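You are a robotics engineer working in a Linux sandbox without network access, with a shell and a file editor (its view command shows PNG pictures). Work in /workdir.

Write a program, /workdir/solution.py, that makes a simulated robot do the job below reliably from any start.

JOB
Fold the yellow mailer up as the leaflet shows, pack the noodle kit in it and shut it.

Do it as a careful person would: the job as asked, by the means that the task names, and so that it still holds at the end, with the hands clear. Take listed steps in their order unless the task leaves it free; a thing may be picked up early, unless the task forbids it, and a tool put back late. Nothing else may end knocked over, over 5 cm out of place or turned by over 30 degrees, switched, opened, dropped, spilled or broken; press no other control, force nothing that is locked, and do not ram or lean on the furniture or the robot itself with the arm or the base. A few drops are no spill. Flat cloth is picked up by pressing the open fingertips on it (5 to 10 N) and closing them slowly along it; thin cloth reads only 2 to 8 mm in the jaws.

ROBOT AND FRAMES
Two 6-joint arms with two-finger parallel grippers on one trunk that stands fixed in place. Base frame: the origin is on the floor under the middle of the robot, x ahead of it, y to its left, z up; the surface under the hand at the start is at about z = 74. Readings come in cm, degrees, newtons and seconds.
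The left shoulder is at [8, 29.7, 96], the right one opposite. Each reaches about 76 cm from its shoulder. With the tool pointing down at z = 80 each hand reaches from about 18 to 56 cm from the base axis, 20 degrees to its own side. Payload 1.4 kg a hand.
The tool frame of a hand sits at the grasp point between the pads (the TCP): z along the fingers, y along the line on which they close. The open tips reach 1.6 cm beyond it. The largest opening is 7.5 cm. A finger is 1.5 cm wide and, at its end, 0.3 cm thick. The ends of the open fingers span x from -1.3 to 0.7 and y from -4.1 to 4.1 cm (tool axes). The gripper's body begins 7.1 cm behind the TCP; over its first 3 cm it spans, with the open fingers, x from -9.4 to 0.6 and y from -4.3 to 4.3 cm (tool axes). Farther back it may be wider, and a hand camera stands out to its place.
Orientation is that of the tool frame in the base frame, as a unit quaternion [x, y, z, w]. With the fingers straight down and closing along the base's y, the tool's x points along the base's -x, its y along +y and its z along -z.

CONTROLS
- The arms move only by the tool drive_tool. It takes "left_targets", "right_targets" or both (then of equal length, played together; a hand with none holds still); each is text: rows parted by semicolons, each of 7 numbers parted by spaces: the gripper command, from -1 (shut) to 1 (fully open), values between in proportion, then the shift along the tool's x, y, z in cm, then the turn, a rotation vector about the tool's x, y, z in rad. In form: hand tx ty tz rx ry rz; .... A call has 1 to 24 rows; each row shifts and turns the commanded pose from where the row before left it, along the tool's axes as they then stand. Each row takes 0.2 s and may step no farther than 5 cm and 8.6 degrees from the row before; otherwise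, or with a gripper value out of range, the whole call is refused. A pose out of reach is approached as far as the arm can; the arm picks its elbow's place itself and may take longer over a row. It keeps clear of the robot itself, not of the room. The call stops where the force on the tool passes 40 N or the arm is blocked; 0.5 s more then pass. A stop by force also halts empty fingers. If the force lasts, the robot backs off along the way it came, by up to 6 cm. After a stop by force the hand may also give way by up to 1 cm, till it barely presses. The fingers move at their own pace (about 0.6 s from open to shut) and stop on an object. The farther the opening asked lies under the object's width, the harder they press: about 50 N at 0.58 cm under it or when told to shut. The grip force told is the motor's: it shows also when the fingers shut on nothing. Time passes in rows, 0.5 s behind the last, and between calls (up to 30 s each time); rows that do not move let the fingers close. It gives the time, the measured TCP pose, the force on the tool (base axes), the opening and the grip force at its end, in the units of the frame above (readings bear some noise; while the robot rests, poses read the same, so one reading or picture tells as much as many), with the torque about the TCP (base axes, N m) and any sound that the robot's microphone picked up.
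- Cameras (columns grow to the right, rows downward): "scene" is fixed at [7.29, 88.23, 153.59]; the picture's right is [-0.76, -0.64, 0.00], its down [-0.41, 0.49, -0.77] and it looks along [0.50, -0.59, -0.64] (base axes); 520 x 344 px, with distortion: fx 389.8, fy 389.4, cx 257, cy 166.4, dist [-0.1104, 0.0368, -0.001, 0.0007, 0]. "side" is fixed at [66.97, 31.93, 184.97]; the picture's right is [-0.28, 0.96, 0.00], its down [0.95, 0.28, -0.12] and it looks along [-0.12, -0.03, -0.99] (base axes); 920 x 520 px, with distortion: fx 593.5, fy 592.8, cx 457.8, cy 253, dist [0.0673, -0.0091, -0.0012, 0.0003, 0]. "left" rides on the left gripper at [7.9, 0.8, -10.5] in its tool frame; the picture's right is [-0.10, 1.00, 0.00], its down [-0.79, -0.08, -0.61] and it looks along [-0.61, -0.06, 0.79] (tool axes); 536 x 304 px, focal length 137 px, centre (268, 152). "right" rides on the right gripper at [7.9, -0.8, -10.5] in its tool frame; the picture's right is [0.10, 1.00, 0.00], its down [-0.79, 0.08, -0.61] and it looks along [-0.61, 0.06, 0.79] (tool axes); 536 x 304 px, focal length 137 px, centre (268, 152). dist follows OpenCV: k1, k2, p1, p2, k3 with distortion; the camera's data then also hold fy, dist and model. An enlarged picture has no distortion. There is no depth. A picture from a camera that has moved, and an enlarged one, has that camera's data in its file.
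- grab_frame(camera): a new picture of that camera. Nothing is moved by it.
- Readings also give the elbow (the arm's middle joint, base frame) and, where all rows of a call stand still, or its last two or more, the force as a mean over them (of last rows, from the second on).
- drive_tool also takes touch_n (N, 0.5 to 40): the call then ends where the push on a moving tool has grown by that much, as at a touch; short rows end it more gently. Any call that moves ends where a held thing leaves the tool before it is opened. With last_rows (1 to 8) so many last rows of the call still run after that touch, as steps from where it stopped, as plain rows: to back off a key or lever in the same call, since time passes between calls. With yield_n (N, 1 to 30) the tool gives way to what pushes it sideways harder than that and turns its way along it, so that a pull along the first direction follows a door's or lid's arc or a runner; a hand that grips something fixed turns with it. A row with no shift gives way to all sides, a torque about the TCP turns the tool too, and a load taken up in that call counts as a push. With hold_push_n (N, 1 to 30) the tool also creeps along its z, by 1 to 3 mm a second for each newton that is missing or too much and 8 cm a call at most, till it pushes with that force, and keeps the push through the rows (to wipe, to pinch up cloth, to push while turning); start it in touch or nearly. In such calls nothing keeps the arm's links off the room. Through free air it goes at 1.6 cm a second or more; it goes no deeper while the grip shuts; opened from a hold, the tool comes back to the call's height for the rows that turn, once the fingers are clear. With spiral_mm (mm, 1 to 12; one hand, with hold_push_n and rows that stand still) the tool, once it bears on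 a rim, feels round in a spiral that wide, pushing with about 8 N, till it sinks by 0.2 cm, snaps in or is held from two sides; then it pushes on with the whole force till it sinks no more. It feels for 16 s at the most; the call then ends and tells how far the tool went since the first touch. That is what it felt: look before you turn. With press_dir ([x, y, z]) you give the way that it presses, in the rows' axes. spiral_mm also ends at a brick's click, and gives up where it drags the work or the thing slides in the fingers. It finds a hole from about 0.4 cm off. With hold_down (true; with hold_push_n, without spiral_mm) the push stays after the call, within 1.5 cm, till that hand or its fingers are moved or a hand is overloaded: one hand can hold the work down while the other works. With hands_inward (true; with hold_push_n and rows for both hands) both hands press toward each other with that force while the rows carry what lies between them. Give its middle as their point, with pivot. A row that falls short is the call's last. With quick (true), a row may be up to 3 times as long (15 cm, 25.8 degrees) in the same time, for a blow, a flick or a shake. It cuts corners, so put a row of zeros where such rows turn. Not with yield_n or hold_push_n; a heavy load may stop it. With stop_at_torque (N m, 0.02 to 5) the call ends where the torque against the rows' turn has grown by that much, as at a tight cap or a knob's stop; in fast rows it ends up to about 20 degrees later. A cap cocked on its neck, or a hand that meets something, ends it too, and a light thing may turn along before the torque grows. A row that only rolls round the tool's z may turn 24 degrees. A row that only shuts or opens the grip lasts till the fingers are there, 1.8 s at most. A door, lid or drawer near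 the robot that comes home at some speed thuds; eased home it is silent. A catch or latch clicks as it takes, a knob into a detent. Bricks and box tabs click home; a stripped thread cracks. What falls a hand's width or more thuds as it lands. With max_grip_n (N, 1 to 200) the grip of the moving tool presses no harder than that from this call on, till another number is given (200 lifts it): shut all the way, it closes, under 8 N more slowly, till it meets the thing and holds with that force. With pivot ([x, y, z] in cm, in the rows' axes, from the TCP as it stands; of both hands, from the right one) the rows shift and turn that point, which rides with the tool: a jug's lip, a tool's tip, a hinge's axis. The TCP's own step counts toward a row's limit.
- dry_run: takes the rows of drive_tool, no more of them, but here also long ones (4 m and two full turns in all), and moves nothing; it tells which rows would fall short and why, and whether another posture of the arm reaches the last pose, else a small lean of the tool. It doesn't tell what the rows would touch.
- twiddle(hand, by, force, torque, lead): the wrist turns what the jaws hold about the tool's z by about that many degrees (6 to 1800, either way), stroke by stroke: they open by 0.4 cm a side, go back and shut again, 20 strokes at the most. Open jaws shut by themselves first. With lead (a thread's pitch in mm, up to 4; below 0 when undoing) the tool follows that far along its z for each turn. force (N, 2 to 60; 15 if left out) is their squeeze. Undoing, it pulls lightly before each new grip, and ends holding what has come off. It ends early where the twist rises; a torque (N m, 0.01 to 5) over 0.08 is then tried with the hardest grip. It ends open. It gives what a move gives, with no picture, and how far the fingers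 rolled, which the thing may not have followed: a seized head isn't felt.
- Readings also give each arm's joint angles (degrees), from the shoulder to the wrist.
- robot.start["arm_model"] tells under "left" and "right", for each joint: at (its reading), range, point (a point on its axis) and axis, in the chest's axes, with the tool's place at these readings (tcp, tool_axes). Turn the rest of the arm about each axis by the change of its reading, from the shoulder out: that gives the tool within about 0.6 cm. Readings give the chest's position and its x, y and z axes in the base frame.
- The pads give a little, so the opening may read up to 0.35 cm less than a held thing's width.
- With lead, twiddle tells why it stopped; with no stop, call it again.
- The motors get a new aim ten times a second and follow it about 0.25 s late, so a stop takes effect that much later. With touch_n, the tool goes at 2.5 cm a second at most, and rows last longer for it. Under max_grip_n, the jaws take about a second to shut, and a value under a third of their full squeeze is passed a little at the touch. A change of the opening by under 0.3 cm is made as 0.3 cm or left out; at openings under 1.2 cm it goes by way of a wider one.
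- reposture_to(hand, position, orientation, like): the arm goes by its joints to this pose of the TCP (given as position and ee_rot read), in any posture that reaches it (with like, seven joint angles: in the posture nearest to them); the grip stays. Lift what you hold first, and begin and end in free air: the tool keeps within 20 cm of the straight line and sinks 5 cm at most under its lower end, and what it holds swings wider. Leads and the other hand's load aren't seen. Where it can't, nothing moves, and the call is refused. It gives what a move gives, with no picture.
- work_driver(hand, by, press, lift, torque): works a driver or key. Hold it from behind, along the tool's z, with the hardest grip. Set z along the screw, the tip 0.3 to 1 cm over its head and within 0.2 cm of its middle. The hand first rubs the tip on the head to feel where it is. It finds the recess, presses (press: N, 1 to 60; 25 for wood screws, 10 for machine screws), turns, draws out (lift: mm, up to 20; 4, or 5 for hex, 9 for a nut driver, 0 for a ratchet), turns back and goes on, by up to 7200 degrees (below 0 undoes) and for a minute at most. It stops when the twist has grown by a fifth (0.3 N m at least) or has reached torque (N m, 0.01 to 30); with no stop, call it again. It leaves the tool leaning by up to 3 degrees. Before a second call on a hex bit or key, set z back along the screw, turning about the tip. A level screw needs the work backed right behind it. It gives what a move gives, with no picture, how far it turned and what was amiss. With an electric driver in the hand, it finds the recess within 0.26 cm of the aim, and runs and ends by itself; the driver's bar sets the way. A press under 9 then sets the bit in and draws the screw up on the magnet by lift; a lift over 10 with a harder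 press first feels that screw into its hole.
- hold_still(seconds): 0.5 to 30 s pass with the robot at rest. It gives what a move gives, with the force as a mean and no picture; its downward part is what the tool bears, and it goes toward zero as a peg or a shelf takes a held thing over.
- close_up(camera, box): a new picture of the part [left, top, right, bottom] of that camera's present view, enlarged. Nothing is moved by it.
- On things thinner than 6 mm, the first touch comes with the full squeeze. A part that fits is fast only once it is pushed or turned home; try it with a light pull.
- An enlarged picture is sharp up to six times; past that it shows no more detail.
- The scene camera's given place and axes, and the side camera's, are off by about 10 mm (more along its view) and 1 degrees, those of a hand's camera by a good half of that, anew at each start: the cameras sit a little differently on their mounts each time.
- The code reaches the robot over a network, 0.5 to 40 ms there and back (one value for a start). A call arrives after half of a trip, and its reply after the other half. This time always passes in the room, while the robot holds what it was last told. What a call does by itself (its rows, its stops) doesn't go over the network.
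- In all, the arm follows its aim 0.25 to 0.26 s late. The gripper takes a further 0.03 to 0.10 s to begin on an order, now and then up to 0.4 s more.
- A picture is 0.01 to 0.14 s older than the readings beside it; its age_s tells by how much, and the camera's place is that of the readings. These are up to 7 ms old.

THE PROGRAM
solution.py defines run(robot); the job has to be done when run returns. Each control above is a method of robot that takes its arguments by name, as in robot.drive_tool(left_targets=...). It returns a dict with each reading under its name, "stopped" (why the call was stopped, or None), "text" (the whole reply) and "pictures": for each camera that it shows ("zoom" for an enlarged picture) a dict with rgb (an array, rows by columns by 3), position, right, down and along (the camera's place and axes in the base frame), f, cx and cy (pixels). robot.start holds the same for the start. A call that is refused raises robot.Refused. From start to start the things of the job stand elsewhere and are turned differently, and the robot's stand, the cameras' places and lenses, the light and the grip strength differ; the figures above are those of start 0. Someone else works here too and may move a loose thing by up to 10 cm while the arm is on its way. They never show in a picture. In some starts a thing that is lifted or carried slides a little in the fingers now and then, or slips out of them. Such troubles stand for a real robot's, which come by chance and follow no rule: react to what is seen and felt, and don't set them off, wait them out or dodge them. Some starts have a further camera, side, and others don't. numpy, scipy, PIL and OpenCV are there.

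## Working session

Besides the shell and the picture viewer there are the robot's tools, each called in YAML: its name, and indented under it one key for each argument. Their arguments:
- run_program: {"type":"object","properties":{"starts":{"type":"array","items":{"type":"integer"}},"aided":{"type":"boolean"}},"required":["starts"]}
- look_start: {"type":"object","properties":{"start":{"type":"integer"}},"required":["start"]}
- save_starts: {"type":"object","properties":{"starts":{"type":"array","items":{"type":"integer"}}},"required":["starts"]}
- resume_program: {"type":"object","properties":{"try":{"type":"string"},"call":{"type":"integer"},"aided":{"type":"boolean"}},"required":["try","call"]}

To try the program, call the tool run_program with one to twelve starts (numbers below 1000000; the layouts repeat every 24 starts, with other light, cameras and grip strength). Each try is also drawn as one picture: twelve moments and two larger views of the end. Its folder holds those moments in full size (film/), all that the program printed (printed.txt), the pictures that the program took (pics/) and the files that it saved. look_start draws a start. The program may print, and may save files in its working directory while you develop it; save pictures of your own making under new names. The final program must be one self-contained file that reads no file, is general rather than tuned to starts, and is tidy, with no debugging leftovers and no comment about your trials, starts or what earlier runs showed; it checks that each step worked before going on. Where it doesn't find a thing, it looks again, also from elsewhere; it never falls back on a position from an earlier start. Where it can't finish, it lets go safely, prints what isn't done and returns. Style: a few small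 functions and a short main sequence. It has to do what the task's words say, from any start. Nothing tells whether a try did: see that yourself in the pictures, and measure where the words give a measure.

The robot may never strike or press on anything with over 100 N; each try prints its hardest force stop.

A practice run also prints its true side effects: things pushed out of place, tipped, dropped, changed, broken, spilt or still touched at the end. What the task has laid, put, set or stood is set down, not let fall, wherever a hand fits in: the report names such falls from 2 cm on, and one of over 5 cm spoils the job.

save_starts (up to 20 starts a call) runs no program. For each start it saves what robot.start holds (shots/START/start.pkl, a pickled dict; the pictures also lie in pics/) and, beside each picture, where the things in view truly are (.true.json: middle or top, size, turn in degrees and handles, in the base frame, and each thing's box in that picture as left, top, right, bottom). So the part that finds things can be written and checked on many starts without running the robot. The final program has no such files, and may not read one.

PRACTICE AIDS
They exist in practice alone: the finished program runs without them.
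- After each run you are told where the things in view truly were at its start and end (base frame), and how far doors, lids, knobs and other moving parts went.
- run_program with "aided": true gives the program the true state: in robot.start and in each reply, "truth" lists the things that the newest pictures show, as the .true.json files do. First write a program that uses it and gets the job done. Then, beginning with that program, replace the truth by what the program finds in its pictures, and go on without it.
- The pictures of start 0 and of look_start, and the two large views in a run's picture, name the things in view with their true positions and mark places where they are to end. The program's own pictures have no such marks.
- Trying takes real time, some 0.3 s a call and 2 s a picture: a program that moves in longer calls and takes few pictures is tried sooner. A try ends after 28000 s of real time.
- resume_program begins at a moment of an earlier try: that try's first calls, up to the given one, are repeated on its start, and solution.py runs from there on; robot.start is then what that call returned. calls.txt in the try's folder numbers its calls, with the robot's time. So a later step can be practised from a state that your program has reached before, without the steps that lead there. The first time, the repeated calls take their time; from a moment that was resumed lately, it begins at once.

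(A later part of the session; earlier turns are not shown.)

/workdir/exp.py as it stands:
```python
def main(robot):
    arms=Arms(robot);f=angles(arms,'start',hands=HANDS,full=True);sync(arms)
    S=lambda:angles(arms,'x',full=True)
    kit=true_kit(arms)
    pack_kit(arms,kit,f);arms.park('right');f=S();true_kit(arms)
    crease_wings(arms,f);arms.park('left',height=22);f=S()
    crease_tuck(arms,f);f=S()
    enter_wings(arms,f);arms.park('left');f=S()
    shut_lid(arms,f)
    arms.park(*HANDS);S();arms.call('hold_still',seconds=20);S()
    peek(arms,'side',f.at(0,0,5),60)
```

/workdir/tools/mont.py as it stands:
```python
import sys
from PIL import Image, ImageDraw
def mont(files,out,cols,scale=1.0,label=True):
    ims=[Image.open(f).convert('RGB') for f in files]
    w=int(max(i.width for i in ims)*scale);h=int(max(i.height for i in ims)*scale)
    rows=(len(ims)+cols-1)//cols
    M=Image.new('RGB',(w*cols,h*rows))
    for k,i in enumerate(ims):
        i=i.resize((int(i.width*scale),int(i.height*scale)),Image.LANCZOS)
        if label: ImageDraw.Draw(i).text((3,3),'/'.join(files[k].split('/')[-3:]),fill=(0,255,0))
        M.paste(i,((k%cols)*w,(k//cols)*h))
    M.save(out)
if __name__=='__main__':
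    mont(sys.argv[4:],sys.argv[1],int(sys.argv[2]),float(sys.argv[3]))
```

View /workdir/v/a.png

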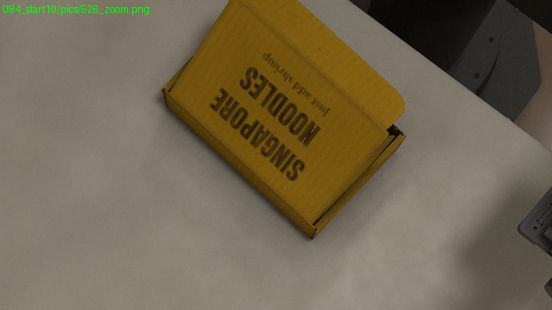

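```bash
cd /workdir; ls; wc -l src/*.py exp.py; cat src/motion.py
```

```text
__pycache__
exp.py
mk.sh
pics
runs
shots
solution.py
src
start0
t.py
tools
v
   59 src/dev.py
   17 src/frame.py
  214 src/motion.py
  364 src/steps.py
   11 exp.py
  665 total
import re

import cv2
import numpy as np
from scipy.optimize import least_squares
from scipy.spatial.transform import Rotation

HANDS = ('left', 'right')
UP = np.array([0., 0., 1.])
TABLE_Z = 74.


class Trouble(Exception):
    """A step that could not be done."""


def vec(*values):
    return np.array(values, float)


def unit(v):
    return v / np.linalg.norm(v)


def sin(degrees):
    return np.sin(np.radians(degrees))


def cos(degrees):
    return np.cos(np.radians(degrees))


def wrap(degrees):
    return (degrees + 180) % 360 - 180


def rotation(radians):
    return cv2.Rodrigues(np.asarray(radians, float))[0]


def turn(axis, degrees):
    return rotation(np.radians(degrees) * unit(np.asarray(axis, float)))


def turn_between(first, second):
    """The rotation vector from one orientation to another, in the axes of the first."""
    return Rotation.from_matrix(first.T @ second).as_rotvec()


def other(hand):
    return HANDS[hand == 'left']


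def tool_axes(camera_side, lean=(0, 0, 0)):
    """A tool that points down, then leans so that the wrist goes the way of lean, by its length in degrees."""
    x = unit(vec(camera_side[0], camera_side[1], 0))
    return rotation(np.radians(np.cross(UP, lean))) @ np.stack([x, np.cross(-UP, x), -UP], 1)


# ---- The arm: a pose is (place of the fingertips' end, orientation) ----

SHOULDER = {'left': vec(6, 30, 96), 'right': vec(6, -30, 96)}
UPPER_ARM, FOREARM, ELBOW_BEND, WRIST = 26.4, 25.23, np.radians(13.75), 7.39
WRIST_TO_TIP, TCP_TO_TIP = vec(4.38, 0, 18.25), vec(0, 0, 1.6)
WIDEST = 7.5
JOINT_LOW = np.radians([-140, -88, 22, -88, -88, -118])
JOINT_HIGH = np.radians([140, 118, 175, 88, 88, 118])
JOINT_STIFFNESS = vec(22000, 22000, 22000, 1750, 1400, 800)


def forward(hand, q):
    """The pose at these joint angles, and how the fingertips move with each joint."""
    swing = rotation(q[0] * UP)
    shoulder = SHOULDER[hand] + 2 * swing[:, 0]
    elbow = shoulder + UPPER_ARM * swing @ vec(np.sin(q[1]), 0, np.cos(q[1]))
    fore = q[1] + q[2] - ELBOW_BEND
    pitch_joint = elbow + FOREARM * swing @ vec(np.sin(fore), 0, np.cos(fore))
    pitched = swing @ rotation([0, q[1:4].sum(), 0])
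    wrist = pitch_joint + WRIST * pitched[:, 2]
    axes = pitched @ rotation([q[4], 0, 0]) @ rotation([0, 0, q[5]])
    tip = wrist + axes @ WRIST_TO_TIP
    points = np.array([SHOULDER[hand], shoulder, elbow, pitch_joint, wrist, wrist])
    hinges = np.array([UP] + 3 * [swing[:, 1]] + [pitched[:, 0], axes[:, 2]])
    return (tip, axes), np.cross(hinges, tip - points)


def joints(hand, pose):
    """The joint angles of a pose; beyond the arm's length the elbow comes out below its range."""
    wrist = pose[0] - pose[1] @ WRIST_TO_TIP - SHOULDER[hand]
    swing = np.arctan2(wrist[1], wrist[0])
    axes = rotation(-swing * UP) @ pose[1]
    pitch = np.arctan2(axes[0, 2], axes[2, 2]) % (2 * np.pi)
    out = np.hypot(*wrist[:2]) - 2 - WRIST * np.sin(pitch)
    up = wrist[2] - WRIST * np.cos(pitch)
    bend = np.arccos(np.clip((out ** 2 + up ** 2 - UPPER_ARM ** 2 - FOREARM ** 2) / (2 * UPPER_ARM * FOREARM), -1, 1))
    lift = np.arctan2(out, up) - np.arctan2(FOREARM * np.sin(bend), UPPER_ARM + FOREARM * np.cos(bend))
    elbow = bend + ELBOW_BEND
    return vec(swing, lift, elbow, pitch - lift - elbow,
               np.arcsin(np.clip(-axes[1, 2], -1, 1)), np.arctan2(axes[1, 0], axes[1, 1]))


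def slack(hand, pose):
    """Degrees by which the pose keeps off the nearest joint limit."""
    q = joints(hand, pose)
    return np.degrees(min((q - JOINT_LOW).min(), (JOINT_HIGH - q).min()))


def loaded(hand, pose, force):
    """The aim with which the soft arm stands at a pose while it exerts a force there."""
    q = joints(hand, pose)
    return forward(hand, q + forward(hand, q)[1] @ force / JOINT_STIFFNESS)[0]


def blend(first, second, share):
    return (first[0] + share * (second[0] - first[0]),
            first[1] @ rotation(share * turn_between(first[1], second[1])))


def row_text(first, second):
    grip = np.clip(2 * second[2] / WIDEST - 1, -1, 1)
    shift = first[1].T @ (second[0] - second[1] @ TCP_TO_TIP - first[0]) + TCP_TO_TIP
    return ' '.join('%.5f' % v for v in (grip, *shift, *turn_between(first[1], second[1])))


class Arms:
    """Both arms, driven to absolute poses."""

    def __init__(self, robot):
        self.robot, self.reply, self.carrying = robot, robot.start, False
        self.aim = {hand: self.pose(hand) for hand in HANDS}
        self.gap = {hand: WIDEST if self.width(hand) > 4 else 0. for hand in HANDS}

    def call(self, control, **arguments):
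        reply = getattr(self.robot, control)(**arguments)
        if 'left_position' in reply:
            self.reply = reply
        return reply

    def pose(self, hand):
        axes = Rotation.from_quat(self.reply[hand + '_ee_rot']).as_matrix()
        return self.reply[hand + '_position'] + axes @ TCP_TO_TIP, axes

    def force(self, hand):
        return vec(*self.reply[hand + '_ft_force'])

    def width(self, hand):
        return self.reply[hand + '_gripper_width']

    def move(self, paths, step=3., **options):
        """Drives each hand through its poses, leg by leg together; a third entry of a pose is the jaws' opening.
        Tells whether all rows ran in full."""
        rows = {hand: [(*self.aim[hand], self.gap[hand])] for hand in paths}
        for leg in range(max(map(len, paths.values()))):
            ends = {hand: (rows[hand][-1], (*path[min(leg, len(path) - 1)], rows[hand][-1][2]))
                    for hand, path in paths.items()}
            count = int(np.ceil(max(max(np.linalg.norm(b[0] - a[0]) / step, 1, abs(b[2] - a[2]) / step,
                                        np.linalg.norm(turn_between(a[1], b[1])) / .12) for a, b in ends.values())))
            for hand, (a, b) in ends.items():
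                rows[hand] += [(*blend(a, b, share), a[2] + share * (b[2] - a[2]))
                               for share in np.arange(1, count + 1) / count]
        total = len(rows[hand]) - 1
        for first in range(0, total, 24):
            last = min(total, first + 24)
            targets = {hand + '_targets': ';'.join(row_text(*rows[hand][k:k + 2]) for k in range(first, last))
                       for hand in paths}
            reply = self.call('drive_tool', **targets, **options)
            self.aim.update({hand: rows[hand][last][:2] for hand in paths})
            self.gap.update({hand: rows[hand][last][2] for hand in paths})
            if reply['stopped'] or 'out of reach' in reply['text']:
                wanted = dict(self.aim)
                for hand in HANDS if reply['stopped'] else paths:
                    self.aim_afresh(hand, reply['stopped'])
                if 'left the tool' not in (reply['stopped'] or '') or self.carrying:
                    return False
                row = first + int(re.search(r'row (\d+)', reply['stopped']).group(1))
                return self.move({hand: rows[hand][row:] if hand in paths else [wanted[hand]] for hand in HANDS}, step, **options)
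        return True

    def aim_afresh(self, hand, stopped):
        """Makes the aim known again after a call that ended early."""
        self.aim[hand] = self.pose(hand)
        if not stopped:
            try:
                self.call('reposture_to', hand=hand, position=list(self.reply[hand + '_position']),
                          orientation=list(self.reply[hand + '_ee_rot']))
            except self.robot.Refused:
                pass

    def route(self, hand, pose, height):
        """Poses that lead up to a height, across by the joints, and down to a pose."""
        ends = [(vec(*tip[:2], max(tip[2], TABLE_Z + height)), axes) for tip, axes in (self.aim[hand], pose[:2])]
        first, last = (np.clip(joints(hand, end), JOINT_LOW, JOINT_HIGH) for end in ends)
        across = [forward(hand, first + share * (last - first))[0] for share in np.linspace(0, 1, 5)]
        return across + [pose]

    def travel(self, poses, height=10.):
        return self.move({hand: self.route(hand, pose, height) for hand, pose in poses.items()}, step=4.)

    def park(self, *hands, height=12.):
        self.travel({hand: (SHOULDER[hand] + vec(24, 0, TABLE_Z - 96 + 16), tool_axes((-1, 0))) for hand in hands}, height)

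    def feel_down(self, poses):
        """Lowers hands from about a centimetre above a surface until they touch it. Gives the poses of touch."""
        self.move({hand: [pose] for hand, pose in poses.items()}, step=1.5)
        free = {hand: self.force(hand) for hand in poses}
        touch = {}
        for depth in np.arange(.3, 3.1, .3):
            self.move({hand: [(tip - depth * UP, axes)] for hand, (tip, axes) in poses.items() if hand not in touch})
            for hand in set(poses) - set(touch):
                if (self.force(hand) - free[hand])[2] > 3.5:
                    touch[hand] = (vec(*poses[hand][0][:2], self.pose(hand)[0][2]), poses[hand][1])
            if len(touch) == len(poses):
                return touch
        raise Trouble('there was nothing to touch under the hand')
```

```bash
cd /workdir; cat src/frame.py src/steps.py
```

```text
class Frame:
    """Where a thing lies on the table. The mailer's x runs along its base and its y toward the lid."""

    def __init__(self, x, y, yaw):
        self.place, self.yaw, self.axes = vec(x, y, TABLE_Z), yaw, turn(UP, yaw)
        self.x, self.y = self.axes[:, 0], self.axes[:, 1]

    def at(self, x, y, z=0.):
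        return self.place + self.axes @ vec(x, y, z)

    def local(self, point):
        return (point - self.place) @ self.axes

    def toward(self, goal, share):
        return Frame(*(self.place + share * (goal.place - self.place))[:2], self.yaw + share * wrap(goal.yaw - self.yaw))


def hold(arms, hand, tip, axes, force=16., height=10.):
    """Presses the shut fingertips down on a place. Gives the pose of touch."""
    arms.gap[hand] = 0
    arms.travel({hand: (tip + 2 * UP, axes)}, height)
    touch = arms.feel_down({hand: (tip + UP, axes)})[hand]
    arms.move({hand: [loaded(hand, touch, -force * UP)]}, step=1)
    return touch


def let_up(arms, hand, touch, height=10.):
    arms.move({hand: [(touch[0] + .5 * UP, touch[1]), (touch[0] + height * UP, touch[1])]})


class Crease:
    """A crease on the table and the way that its panel swings."""

    def __init__(self, place, inward):
        self.place, self.inward = place, inward
        self.along = np.cross(UP, inward)
        self.along *= -np.sign(self.along[0])

    def at(self, radius, angle):
        return self.place + radius * (sin(angle) * UP - cos(angle) * self.inward)

    def angle(self, point):
        return np.degrees(np.arctan2((point - self.place)[2], (self.place - point) @ self.inward))

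    def beyond(self, radius, angle, bend):
        """A place on the panel that follows the wall, which is bent against the wall."""
        return self.at(min(radius, WALL), angle) + self.at(max(0, radius - WALL), angle + bend) - self.place

    def axes(self, lean, tilt=15):
        """A tool whose jaws close across the crease and that leans outward and a little toward the robot."""
        return tool_axes(self.along, -lean * self.inward) @ turn((0, 1, 0), -tilt)


WALL = 6.2


PRIES = [(0, 3, -3, 3.2), (0, 8, 0, 3.6), (0, -3, -7, 3.2), (15, 10, -2, 3.6), (0, 3, 2, 4.2)]


def pry(arms, hand, crease, width, back=0):
    """Raises a flat panel by 2 cm: the fingertips push against its edge and carry it up."""
    along, inward = crease.along, crease.inward
    for twist, tilt, lean, push in PRIES:
        axes = tool_axes(along * cos(twist) + inward * sin(twist), (tilt + back) * along - lean * inward)
        outside = crease.at(width + 1.8, 0)
        arms.gap[hand] = 0
        arms.travel({hand: (outside + 2 * UP, axes)}, 4)
        crease.place[2] = outside[2] = arms.feel_down({hand: (outside + UP, axes)})[hand][0][2]
        arc = lambda heights: [(crease.at(width, np.degrees(np.arcsin(h / width))) + push * inward, axes) for h in heights]
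        arms.move({hand: [(outside - .6 * UP, axes)] + arc([-.6])}, step=.7)
        arms.move({hand: arc(np.r_[np.arange(-.4, 1.1, .18), 1.4, 2])})
        angles(arms, 'pried', hands=[hand])  #dev
        tip = arms.pose(hand)[0]
        if (arms.aim[hand][0] - tip) @ inward > 1:
            crease.place += ((tip - crease.at(np.sqrt(width ** 2 - 4), 0)) @ inward - .6) * inward
            return axes
    raise Trouble('a flat panel would not come up')


def raise_panel(arms, hand, crease, width, back=0):
    """Takes a flat panel up to about 60 degrees by its edge. Gives the tool's orientation."""
    for _ in range(3):
        flat = pry(arms, hand, crease, width, back)
        axes = turn(np.cross(crease.inward, UP), 10) @ flat
        arms.move({hand: [(crease.at(width, 21) + 3 * crease.inward, axes)]
                   + [(crease.at(width, a) + 2.7 * crease.inward, axes) for a in range(26, 59, 8)]}, step=.5)
        angles(arms, 'raised', hands=[hand])  #dev
        if (arms.aim[hand][0] - arms.pose(hand)[0]) @ crease.inward > .7:
            return axes
    raise Trouble('a panel kept slipping off the fingertips')


def get_under(arms, hand, crease, width):
    """Lets a raised panel spring back and puts the fingertips under it."""
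    axes = arms.aim[hand][1]
    arms.move({hand: [(crease.at(width, 58) - 1.5 * crease.inward, axes), (crease.at(width + 4, 35), axes),
                      (crease.at(width + 3, 9), crease.axes(63)), (crease.at(4.8, 18), crease.axes(63))]}, step=2)
    angles(arms, 'under', hands=[hand])  #dev


def sweep(arms, hand, crease, stations):
    for radius, angle, bend, push, lean in stations:
        arms.move({hand: [(crease.beyond(radius, angle, bend) + push * crease.inward, crease.axes(lean))]}, step=1.5)
        if VERBOSE: angles(arms, 'r%s a%s' % (radius, angle), hands=[hand])  #dev


def overfold(arms, hand, crease, lean):
    """Presses a wall far in and keeps it there till the crease has set."""
    for angle in range(134, 165, 3):
        arms.move({hand: [(crease.at(4.7, angle), crease.axes(lean))]})
        if crease.angle(arms.pose(hand)[0]) > 143:
            break
    arms.call('hold_still', seconds=25)
    angles(arms, 'over %d' % angle, hands=[hand])  #dev


def fold_back_wall(arms, f):
    touch = hold(arms, 'right', f.at(3, -3.2), tool_axes(-f.x, -40 * f.y), 16)
    crease = Crease(f.at(0, 6.6), -f.y)
    pry(arms, 'left', crease, 24.7)
    sweep(arms, 'left', crease, [(24.7, 5, 10, 2.3, 10), (24.7, 7, 18, 2, 35), (24.7, 9, 30, 1.8, 62), (22, 10, 32, 0, 68),
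                                 (18, 14, 32, 0, 70), (12, 24, 30, 0, 72), (6, 48, 0, 0, 72), (4.7, 70, 0, 0, 70),
                                 (4.7, 90, 0, 0, 65), (4.7, 120, 0, 0, 50)])
    overfold(arms, 'left', crease, 26)
    arms.move({'left': [(crease.at(4.7, a), crease.axes(min(65, 170 - a))) for a in range(130, 69, -20)]
               + [(crease.at(18, 30), crease.axes(60))]}, step=1.5)
    angles(arms, 'free', hands=['left'])  #dev
    return touch


def fold_front_wall(arms, f, held):
    over, down = tool_axes(-f.x, -45 * f.x), tool_axes(-f.x, -25 * f.x)
    arms.move({'left': [(f.at(-5, 26, 20), over), (f.at(-5, 22, 28), over), (f.at(-5, -1, 28), over), (f.at(-5, 0, 10), down)]}, step=4)
    touch = hold(arms, 'left', f.at(-2.5, 1), down, 14, 2)
    let_up(arms, 'right', held, 6)
    angles(arms, 'handed over', hands=HANDS)  #dev
    crease = Crease(f.at(4.5, -6.6), f.y)
    raise_panel(arms, 'right', crease, 6.2)
    get_under(arms, 'right', crease, 6.2)
    sweep(arms, 'right', crease, [(4.7, 45, 0, 0, 62), (4.7, 85, 0, 0, 55), (4.7, 115, 0, 0, 35)])
    overfold(arms, 'right', crease, 24)
    arms.move({'right': [(crease.at(4.7, a), crease.axes(40)) for a in range(130, 69, -20)]
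               + [(crease.at(12, 40), crease.axes(30))]}, step=1.5)
    angles(arms, 'free', hands=['right'])  #dev
    arms.park('right')
    let_up(arms, 'left', touch, 9)


def slide_by_wall(arms, f, goal):
    grip = lambda frame, z=0, gap=0: (frame.at(-5, -6.9, 3.2 + z), tool_axes(-frame.x, -8 * frame.x - 4 * frame.y), gap)
    arms.move({'left': [grip(f, 6, 5), grip(f, 0, 5), grip(f)]})
    arms.move({'left': [grip(f)] * 2 + [grip(f.toward(goal, share), .2) for share in np.linspace(0, 1, 7)]})
    angles(arms, 'sliding', hands=['left'])  #dev
    return grip(goal)[:2]


SIDE = {'left': -1, 'right': 1}


def hold_base(arms, hand, f):
    return hold(arms, hand, f.at(SIDE[hand], -3), tool_axes(-f.y, 15 * SIDE[hand] * f.x - 10 * f.y), 12, 12)


# An ear is swept by rows of (radius, angle, height, lean, roll); a back ear is pushed low, lest its wall tip forward.
EAR_SWEEP = {-1: [(11, -22, 4.5, 44, 76), (7.5, -35, 3.3, 44, 76), (5, -42, 3.3, 44, 76), (4.2, -20, 3.3, 44, 76), (4.2, 10, 3.3, 44, 76),
                  (4.2, 40, 3.3, 44, 76), (4.2, 70, 3.3, 44, 76)],
             1: [(10, -24, 4.5, 58, 0), (7.5, -38, 2.5, 58, 0), (5.6, -45, 2.4, 58, 0), (5, -20, 2.4, 58, 0), (4.8, 10, 2.5, 58, 0),
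                 (4.5, 40, 3.2, 55, 0), (4.3, 60, 3.5, 48, 20), (4.2, 80, 3.5, 44, 55)]}
EAR_OVERFOLD = [(4.2, 100, 3.3, 44, 74), (4.2, 120, 3.2, 40, 74), (4.2, 150, 2.8, 36, 74)]
EAR_RETREAT = [(4.2, 120, 3, 40, 74), (4.5, 100, 3.3, 44, 74), (5, 70, 3.3, 44, 74), (7, 40, 3.3, 44, 74), (11, 30, 5, 44, 74)]


def fold_ear(arms, hand, f, end):
    side = SIDE[hand]
    at = lambda r, a, z, lean, roll: (f.at(side * (10.3 + r * cos(a)), end * (6.9 - r * sin(a)), z),
                                      tool_axes(-side * f.x * sin(roll) - f.y * cos(roll), lean * side * f.x - (5 + 2 * end + 12 * cos(roll)) * f.y))
    arms.gap[hand] = 0
    arms.travel({hand: at(*EAR_SWEEP[end][0])}, 9)
    arms.move({hand: [at(*row) for row in EAR_SWEEP[end] + EAR_OVERFOLD]}, step=1.5)
    arms.call('hold_still', seconds=10)
    angles(arms, 'ear', hands=[hand])  #dev
    arms.move({hand: [at(*row) for row in EAR_RETREAT]}, step=2)


def stand_lid(arms, hand, f):
    """Pushes the lid forward by its wing, so that the back wall stands upright on its ears."""
    side = SIDE[hand]
    axes = Crease(f.place, -side * f.x).axes(65, 25)
    at = lambda x, y: (f.at(side * x, y, 13), axes)
    arms.travel({hand: at(20, 11)}, 13)
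    arms.move({hand: [at(17, 14.5), at(12, 14.5), at(12, 4), at(12, 8), at(20, 6)]}, step=2)
    angles(arms, 'stood', hands=[hand])  #dev


def raise_side(arms, hand, f):
    top = Crease(f.at(17 * SIDE[hand], -2), -SIDE[hand] * f.x)
    raise_panel(arms, hand, top, 6.2)
    get_under(arms, hand, top, 6.2)


# The jaws straddle a side by rows of (lower fingertip inside the outer crease, its height, opening, lean). The upper
# fingertip slides outward along the inner wall as it goes, which bends the wall's top before the inner crease.
FORK = [(-2.5, 5.8, 2.4, 62), (-.5, 6.1, 2.4, 62), (.3, 5.9, 2.4, 62), (.6, 4.6, 2.6, 58), (.7, 3.4, 2.9, 52), (.7, 2.6, 3.4, 41),
        (.6, 2.1, 3.4, 22), (.5, 1.7, 3, 8), (.4, 1.6, 2.8, -4), (.4, 2, 2.8, -4)]


def roll_over(arms, hand, f):
    out = SIDE[hand] * f.x
    root = Crease(f.at(10.6 * SIDE[hand], -2), -out)
    sweep(arms, hand, root, [(10.3, 8, 28, 0, 64), (9.4, 25, 28, 0, 64), (8.4, 50, 28, 0, 64)])
    fork = lambda inside, z, gap, lean: (root.place - inside * out + z * UP + gap / 2 * (sin(lean) * UP - cos(lean) * out), root.axes(lean), gap)
    for row in FORK:
        arms.move({hand: [fork(*row)]}, step=1, max_grip_n=30)
        angles(arms, str(row), hands=[hand], cam=hand)  #dev
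    for lean in range(-4, 12, 3):
        arms.move({hand: [fork(.8, 2.2, 0, lean)] * 3}, step=1)
        angles(arms, 'shut %d' % lean, hands=[hand], cam=hand)  #dev
        if arms.width(hand) < .9:
            break
    tip, axes = arms.pose(hand)
    arms.move({hand: [(tip, axes)] * 3}, max_grip_n=7)
    arms.move({hand: [(tip - 1.2 * UP, axes)]}, step=.3)
    angles(arms, 'seated', hands=[hand])  #dev
    release(arms, hand, (arms.pose(hand)[0], axes))


def wall_grip(hand, f, lean):
    """The pose in which a hand pinches the front wall, which then leans inward by so many degrees."""
    out = SIDE[hand] * f.x
    return f.at(4.5 * SIDE[hand], -6.6 + 3.2 * sin(lean), 3.2), tool_axes(out, 18 * out + lean * f.y)


def pinch(arms, hand, pose, depth=6., height=10., gap=4.5):
    """Comes down over an upright panel and shuts the jaws on it."""
    tip, axes = pose
    arms.gap[hand] = gap
    arms.travel({hand: (tip - depth * axes[:, 2], axes)}, height)
    arms.move({hand: [pose, pose + (0,), pose]}, max_grip_n=25)


def brace(arms, hand, pose, force=12.):
    arms.move({hand: [loaded(hand, pose, -force * UP)]}, step=1)


def release(arms, hand, pose):
    tip, axes = pose
    arms.move({hand: [pose, (tip + .2 * UP, axes, 3), (tip + .2 * UP, axes), (tip + 8 * UP, axes)]}, step=2)


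def swung(pose, point, axis, degrees):
    spin = turn(axis, degrees)
    return point + spin @ (pose[0] - point), spin @ pose[1]


def with_lid(f, pose, lid, sink=0.):
    """Where a pose on the upright lid comes to when the lid is shut by so many degrees."""
    return swung((pose[0] - sink * UP, pose[1]), f.at(0, 6.6, 6.3), f.x, lid)


def with_wing(hand, f, pose, wing):
    return swung(pose, f.at(9.76 * SIDE[hand], 6.6), -SIDE[hand] * UP, wing)


def backed(pose, depth):
    return pose[0] - depth * pose[1][:, 2], pose[1]


def lifted(pose, height):
    return pose[0] + height * UP, pose[1]


def crease_wings(arms, f):
    """Both hands pinch a wing and twist it forward."""
    def grip(hand, wing):
        out = SIDE[hand] * f.x
        return with_wing(hand, f, (f.at(13 * SIDE[hand], 6.3, 14.8), tool_axes(out, 48 * out)), wing)
    arms.gap.update(left=6, right=6)
    arms.travel({hand: lifted(backed(grip(hand, 0), 2), 3) for hand in HANDS}, 20)
    arms.move({hand: [grip(hand, 0), grip(hand, 0) + (0,), grip(hand, 0)] for hand in HANDS}, max_grip_n=25)
    angles(arms, 'wings pinched', hands=HANDS)  #dev
    arms.move({hand: [lifted(grip(hand, wing), -.3) for wing in range(10, 101, 10)] for hand in HANDS})
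    arms.call('hold_still', seconds=3)
    angles(arms, 'wings in', hands=HANDS)  #dev
    arms.move({hand: [grip(hand, 85), grip(hand, 70), grip(hand, 55), grip(hand, 55) + (4,), backed(grip(hand, 55), 6)] for hand in HANDS})
    angles(arms, 'wings free', hands=HANDS)  #dev


def crease_tuck(arms, f):
    def grip(tuck, lid, sink=0.):
        return with_lid(f, swung((f.at(1, 6.6, 21.3), tool_axes(f.x, 28 * f.x)), f.at(0, 6.6, 19.25), f.x, tuck), lid, sink)
    pinch(arms, 'right', grip(12, 0), 5, 27, 6)
    angles(arms, 'tuck pinched', hands=['right'])  #dev
    arms.move({'right': [grip(tuck, -tuck / 4.4, .8) for tuck in range(20, 111, 10)]})
    arms.call('hold_still', seconds=10)
    angles(arms, 'tuck over', hands=['right'])  #dev
    arms.move({'right': [grip(80, -5, .5), grip(60, 15, .5), grip(60, 5), grip(60, 5) + (4,), backed(grip(60, 5), 6)]})
    angles(arms, 'tuck free', hands=['right'])  #dev


def enter_wings(arms, f):
    """Each hand presses a wing in with one finger and lowers the lid with the other, till the sides hold the wings."""
    def push(hand, radius, wing, lid, sink):
        out = SIDE[hand] * f.x
        axes = turn(f.x, 8 - lid / 3) @ tool_axes(-f.y, 52 * out)
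        lower = with_wing(hand, f, (f.at(0, 6.6, 16.1) + (9.76 + radius) * out, axes), wing)[0]
        return with_lid(f, (lower + 3.6 * axes[:, 1] * np.sign(axes[2, 1]), axes), lid, sink)
    arms.park(*HANDS, height=22)
    arms.gap.update(left=7.2, right=7.2)
    arms.travel({hand: push(hand, 11, 12, 0, 0) for hand in HANDS}, 18)
    for row in [(3.5, 12, 0, 0), (3, 50, 0, 0), (2.6, 80, 0, .5), (2.6, 103, 0, 2), (2.6, 105, 10, 2), (2.6, 105, 20, 1.8), (2.6, 105, 35, 1.8), (2.4, 105, 48, 1.8), (2, 105, 58, 1.5)]:
        arms.move({hand: [push(hand, *row)] for hand in HANDS}, step=1)
        angles(arms, str(row), hands=HANDS)  #dev
    arms.move({hand: [backed(arms.aim[hand], 7)] for hand in HANDS}, step=1.5)
    angles(arms, 'wings caught', hands=HANDS)  #dev


# The jaws straddle the lid's front crease by rows of (rear fingertip's y and height, lean toward the robot, opening).
SHUTTING = [(5, 20.5, 8, 7.5), (4.3, 17.9, 6, 6.5), (.3, 14.8, 3, 4.7), (-1.1, 12.4, 5, 4.7), (-1.7, 11.5, 18, 4.2), (-2, 10.9, 29, 3.6),
            (-2.4, 10.1, 34, 3.6), (-2.7, 9.3, 39, 3.6), (-2.9, 8.5, 20, 6), (-3.1, 7.3, 8, 7.5), (-3.2, 6.2, 0, 7.5), (-3.2, 5.5, 0, 7.5)]


def shut_lid(arms, f):
    def fork(y, z, lean, gap):
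        axes = turn(f.x, lean) @ tool_axes(f.x, 25 * f.x)
        return f.at(1, y, z) - gap / 2 * (cos(lean) * f.y + sin(lean) * UP), axes, gap
    arms.gap['right'] = WIDEST
    arms.travel({'right': fork(*SHUTTING[0])}, 21)
    for row in SHUTTING:
        arms.move({'right': [fork(*row)]}, step=1, max_grip_n=15)
        angles(arms, str(row), hands=['right'])  #dev
    arms.call('hold_still', seconds=5)
    arms.move({'right': [lifted(arms.aim['right'], 8)]}, step=1.5)


def kit_grip(kit, tilt):
    """The jaws close across the kit; the tool leans toward the kit's own x."""
    return kit.at(0, 0, 1.3), tool_axes(kit.x, tilt * kit.x)


def plan_kit_grip(kit):
    """The kit, named from its better end, and the tool's tilt with which the right hand reaches it; or None."""
    for tilt in (20, 30, 40):
        for end in (Frame(*kit.place[:2], kit.yaw + half) for half in (0, 180)):
            if min(slack('right', lifted(kit_grip(end, tilt), height)) for height in (0, 8)) > 6:
                return end, tilt
    return None


def draw_kit(arms, kit, goal):
    """Draws the kit over the table by a fingertip on its nearer end."""
    spot = min((kit.at(x, 0, 3.8) for x in (-5.5, 5.5)), key=lambda p: np.linalg.norm(p - goal))
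    toward = unit((SHOULDER['right'] - spot) * (1, 1, 0))
    axes = next(axes for axes in (tool_axes(toward, tilt * toward) for tilt in range(20, 70, 5)) if slack('right', (spot + 5 * UP, axes)) > 6)
    touch = hold(arms, 'right', spot, axes, 3, 10)
    angles(arms, 'on kit', hands=['right'])  #dev
    start = arms.aim['right']
    for share in (.15, .5, 1):
        arms.move({'right': [(start[0] + share * (goal - spot) * (1, 1, 0), start[1])]}, step=1, hold_push_n=4, press_dir=list(-UP @ start[1]))
        angles(arms, 'drawn', hands=['right']);true_kit(arms)  #dev
    arms.aim_afresh('right', None)
    let_up(arms, 'right', arms.pose('right'), 8)


def pack_kit(arms, kit, f):
    kit, tilt = plan_kit_grip(kit)
    grip = kit_grip(kit, tilt)
    arms.gap['right'] = WIDEST
    arms.travel({'right': lifted(grip, 7)}, 10)
    arms.move({'right': [grip, grip, grip + (0,), grip, grip]}, step=2, max_grip_n=12)
    angles(arms, 'kit gripped', hands=['right'])  #dev
    held = true_kit(arms, 'right')  #dev
    tip, axes = kit_grip(Frame(*f.at(held.local(arms.pose('right')[0])[0] * np.sign(held.x @ kit.x), -.5)[:2], f.yaw), tilt)
    goal = tip + .3 * UP, turn(f.x, 8) @ axes
    wide = lifted(grip, 4)[0] + max(0, 28 - f.local(kit.place)[0]) * f.x, grip[1]
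    beside = lifted(goal, 8)[0] + 28 * f.x, goal[1]
    arms.move({'right': [lifted(grip, 4), wide, beside, lifted(goal, 8), lifted(goal, 1.2)]}, step=2)
    angles(arms, 'kit over', hands=['right'])  #dev
    arms.move({'right': [lifted(goal, -.1), goal + (WIDEST,), goal, lifted(goal, 11)]}, step=1.5)
    angles(arms, 'kit in', hands=['right'])  #dev
```

```bash
cd /workdir; cat src/dev.py exp.py mk.sh tools/last.sh tools/crop.py; ls tools
```

```text
np.set_printoptions(precision=2,suppress=True,linewidth=200)
import pickle
_LOG=open('log.txt','w')
def print(*a):
    _LOG.write(' '.join(str(x) for x in a)+'\n');_LOG.flush()
VERBOSE=False;STRICT=True;TRUTH={};NCALL=[0]
_call=Arms.call
def _note(r):
    for t in r.get('truth',[]) or []: TRUTH[t['name'].replace('yellow mailer ','')]=t
def _dcall(self,control,**k):
    r=_call(self,control,**k);NCALL[0]+=1;_note(r)
    extra=[l for l in r['text'].split('\n') if not l.startswith(('stops so','stopped in','time','left_','right_','chest','left joints','right joints'))]
    if control in('grab_frame','close_up') and 'heard' in r['text']: print('  !heard in picture',r['text'])
    if control not in('grab_frame','close_up') and (extra or r['stopped']): print('  !#%d'%NCALL[0],r['stopped'] or '',*extra)
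    if STRICT and control=='drive_tool' and 'left the tool' not in r['text'] and (r.get('stopped') or 'out of reach' in r['text']): angles(self,'STOP',hands=HANDS,full=True);_call(self,'grab_frame',camera='scene');quit_now()
    return r
Arms.call=_dcall
def true_frame():
    m=TRUTH['yellow mailer'];return Frame(m['centre'][0],m['centre'][1],m['yaw'])
LAST={}
def angles(arms,tag='',cam='side',hands=(),full=False):
    r=arms.call('grab_frame',camera=cam);m=TRUTH['yellow mailer']
    ab=lambda n:''.join(w[0] for w in n.replace('yellow mailer ','').split()).upper()
    now={ab(t['name']):t['now'] for t in r['truth'] if 'now' in t}
    M=(*m['centre'],m['yaw'],m['tilt']);txt=''
    if 'M' not in LAST or np.abs(np.subtract(M,LAST['M'])).max()>.25 or full: txt='M%s '%(M,);LAST['M']=M
    if not any(t['name']=='yellow mailer' for t in r['truth']): txt+='(base unseen) '
    for k in sorted(now):
        if abs(now[k]-LAST.get(k,0))>1.5 or (full and abs(now[k])>1.5): txt+=f'{k}={now[k]:.0f} ';LAST[k]=now[k]
    print(f'#{NCALL[0]} {tag}:',txt,*[state(arms,h) for h in hands])
    return true_frame()
def state(arms,h):
    f=true_frame();p=arms.pose(h)[0];s=lambda v,n=1:'('+' '.join('%.*f'%(n,x) for x in v)+')'
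    return '| %s tip%s aim%s F%s'%(h[0],s(f.local(p)),s(f.local(arms.aim[h][0])),s(f.axes.T@arms.force(h),0))+(' w%.2f'%arms.width(h) if arms.width(h)>.01 else '')
def show(arms,h,tag=''):
    print('    ',tag,state(arms,h))
_move=Arms.move
def _dmove(self,paths,*a,**k):
    for h,p in paths.items():
        s=[slack(h,x) for x in p];i=int(np.argmin(s))
        if s[i]<4: print('  !slack',h,i,round(s[i]),np.degrees(joints(h,p[i])).round())
    return _move(self,paths,*a,**k)
Arms.move=_dmove

def quit_now():
    raise Trouble('stop')
def run(robot):
    try: main(robot)
    except Trouble as e: print('TROUBLE',e)

def sync(arms):
    for h in HANDS: arms.aim_afresh(h,None)
def peek(arms,cam,point,half=24):
    p=arms.call('grab_frame',camera=cam)['pictures'][cam];d=point-vec(*p['position'])
    u=p['cx']+p['f']*(d@p['right'])/(d@p['along']);v=p['cy']+p['f']*(d@p['down'])/(d@p['along'])
    return arms.call('close_up',camera=cam,box=[int(u-half*1.5),int(v-half),int(u+half*1.5),int(v+half)])
def true_kit(arms,cam='side'):
    _=arms.call('grab_frame',camera=cam);m=TRUTH['noodle kit'];k=Frame(m['centre'][0],m['centre'][1],m['yaw'])
    print('kit',m['centre'],m['yaw'],m.get('tilt'),'seen' if any(t['name']=='noodle kit' for t in _['truth']) else 'STALE','local',true_frame().local(k.place),wrap(2*(k.yaw-true_frame().yaw))/2);return k
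def main(robot):
    arms=Arms(robot);f=angles(arms,'start',hands=HANDS,full=True);sync(arms)
    S=lambda:angles(arms,'x',full=True)
    kit=true_kit(arms)
    pack_kit(arms,kit,f);arms.park('right');f=S();true_kit(arms)
    crease_wings(arms,f);arms.park('left',height=22);f=S()
    crease_tuck(arms,f);f=S()
    enter_wings(arms,f);arms.park('left');f=S()
    shut_lid(arms,f)
    arms.park(*HANDS);S();arms.call('hold_still',seconds=20);S()
    peek(arms,'side',f.at(0,0,5),60)
#!/bin/bash
cd /workdir; cat src/motion.py src/frame.py $(ls src/steps.py 2>/dev/null) src/dev.py exp.py > solution.py; python3 -m py_compile solution.py
#!/bin/bash
# usage: last.sh cols scale
cd /workdir; D=$(ls -d runs/* | tail -1); echo $D; cat $(find $D -name log.txt) | cut -c1-${W:-230}; tail -5 $D/printed.txt
rm -f v/a.png; python3 tools/mont.py 2>/dev/null v/a.png ${1:-4} ${2:-.8} $(ls $D/pics/*.png | grep -v 000_ | grep "${G:-png}")
import sys,glob
from PIL import Image
# crop.py first last [l t size] : last run's scene pictures
D=sorted(glob.glob('/workdir/runs/*'))[-1]
fs=[f for f in sorted(glob.glob(D+'/pics/*scene.png')) if '000_' not in f]
a,b=int(sys.argv[1]),int(sys.argv[2]);fs=fs[a:b or None]
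l,t,s=map(int,sys.argv[3:6]) if len(sys.argv)>3 else (235,90,160)
S=330;W=Image.new('RGB',(4*S,((len(fs)+3)//4)*S))
for i,f in enumerate(fs):
    W.paste(Image.open(f).crop((l,t,l+s,t+s)).resize((S,S),Image.LANCZOS).point(lambda v:min(255,int(255*(v/255)**.6))),(i%4*S,i//4*S))
W.save('/workdir/v/b.png')
crop.py
exp_side.py
geo.py
kin.py
last.sh
lay.py
lib0.py
lib1.py
mont.py
rect.py
top.py
```

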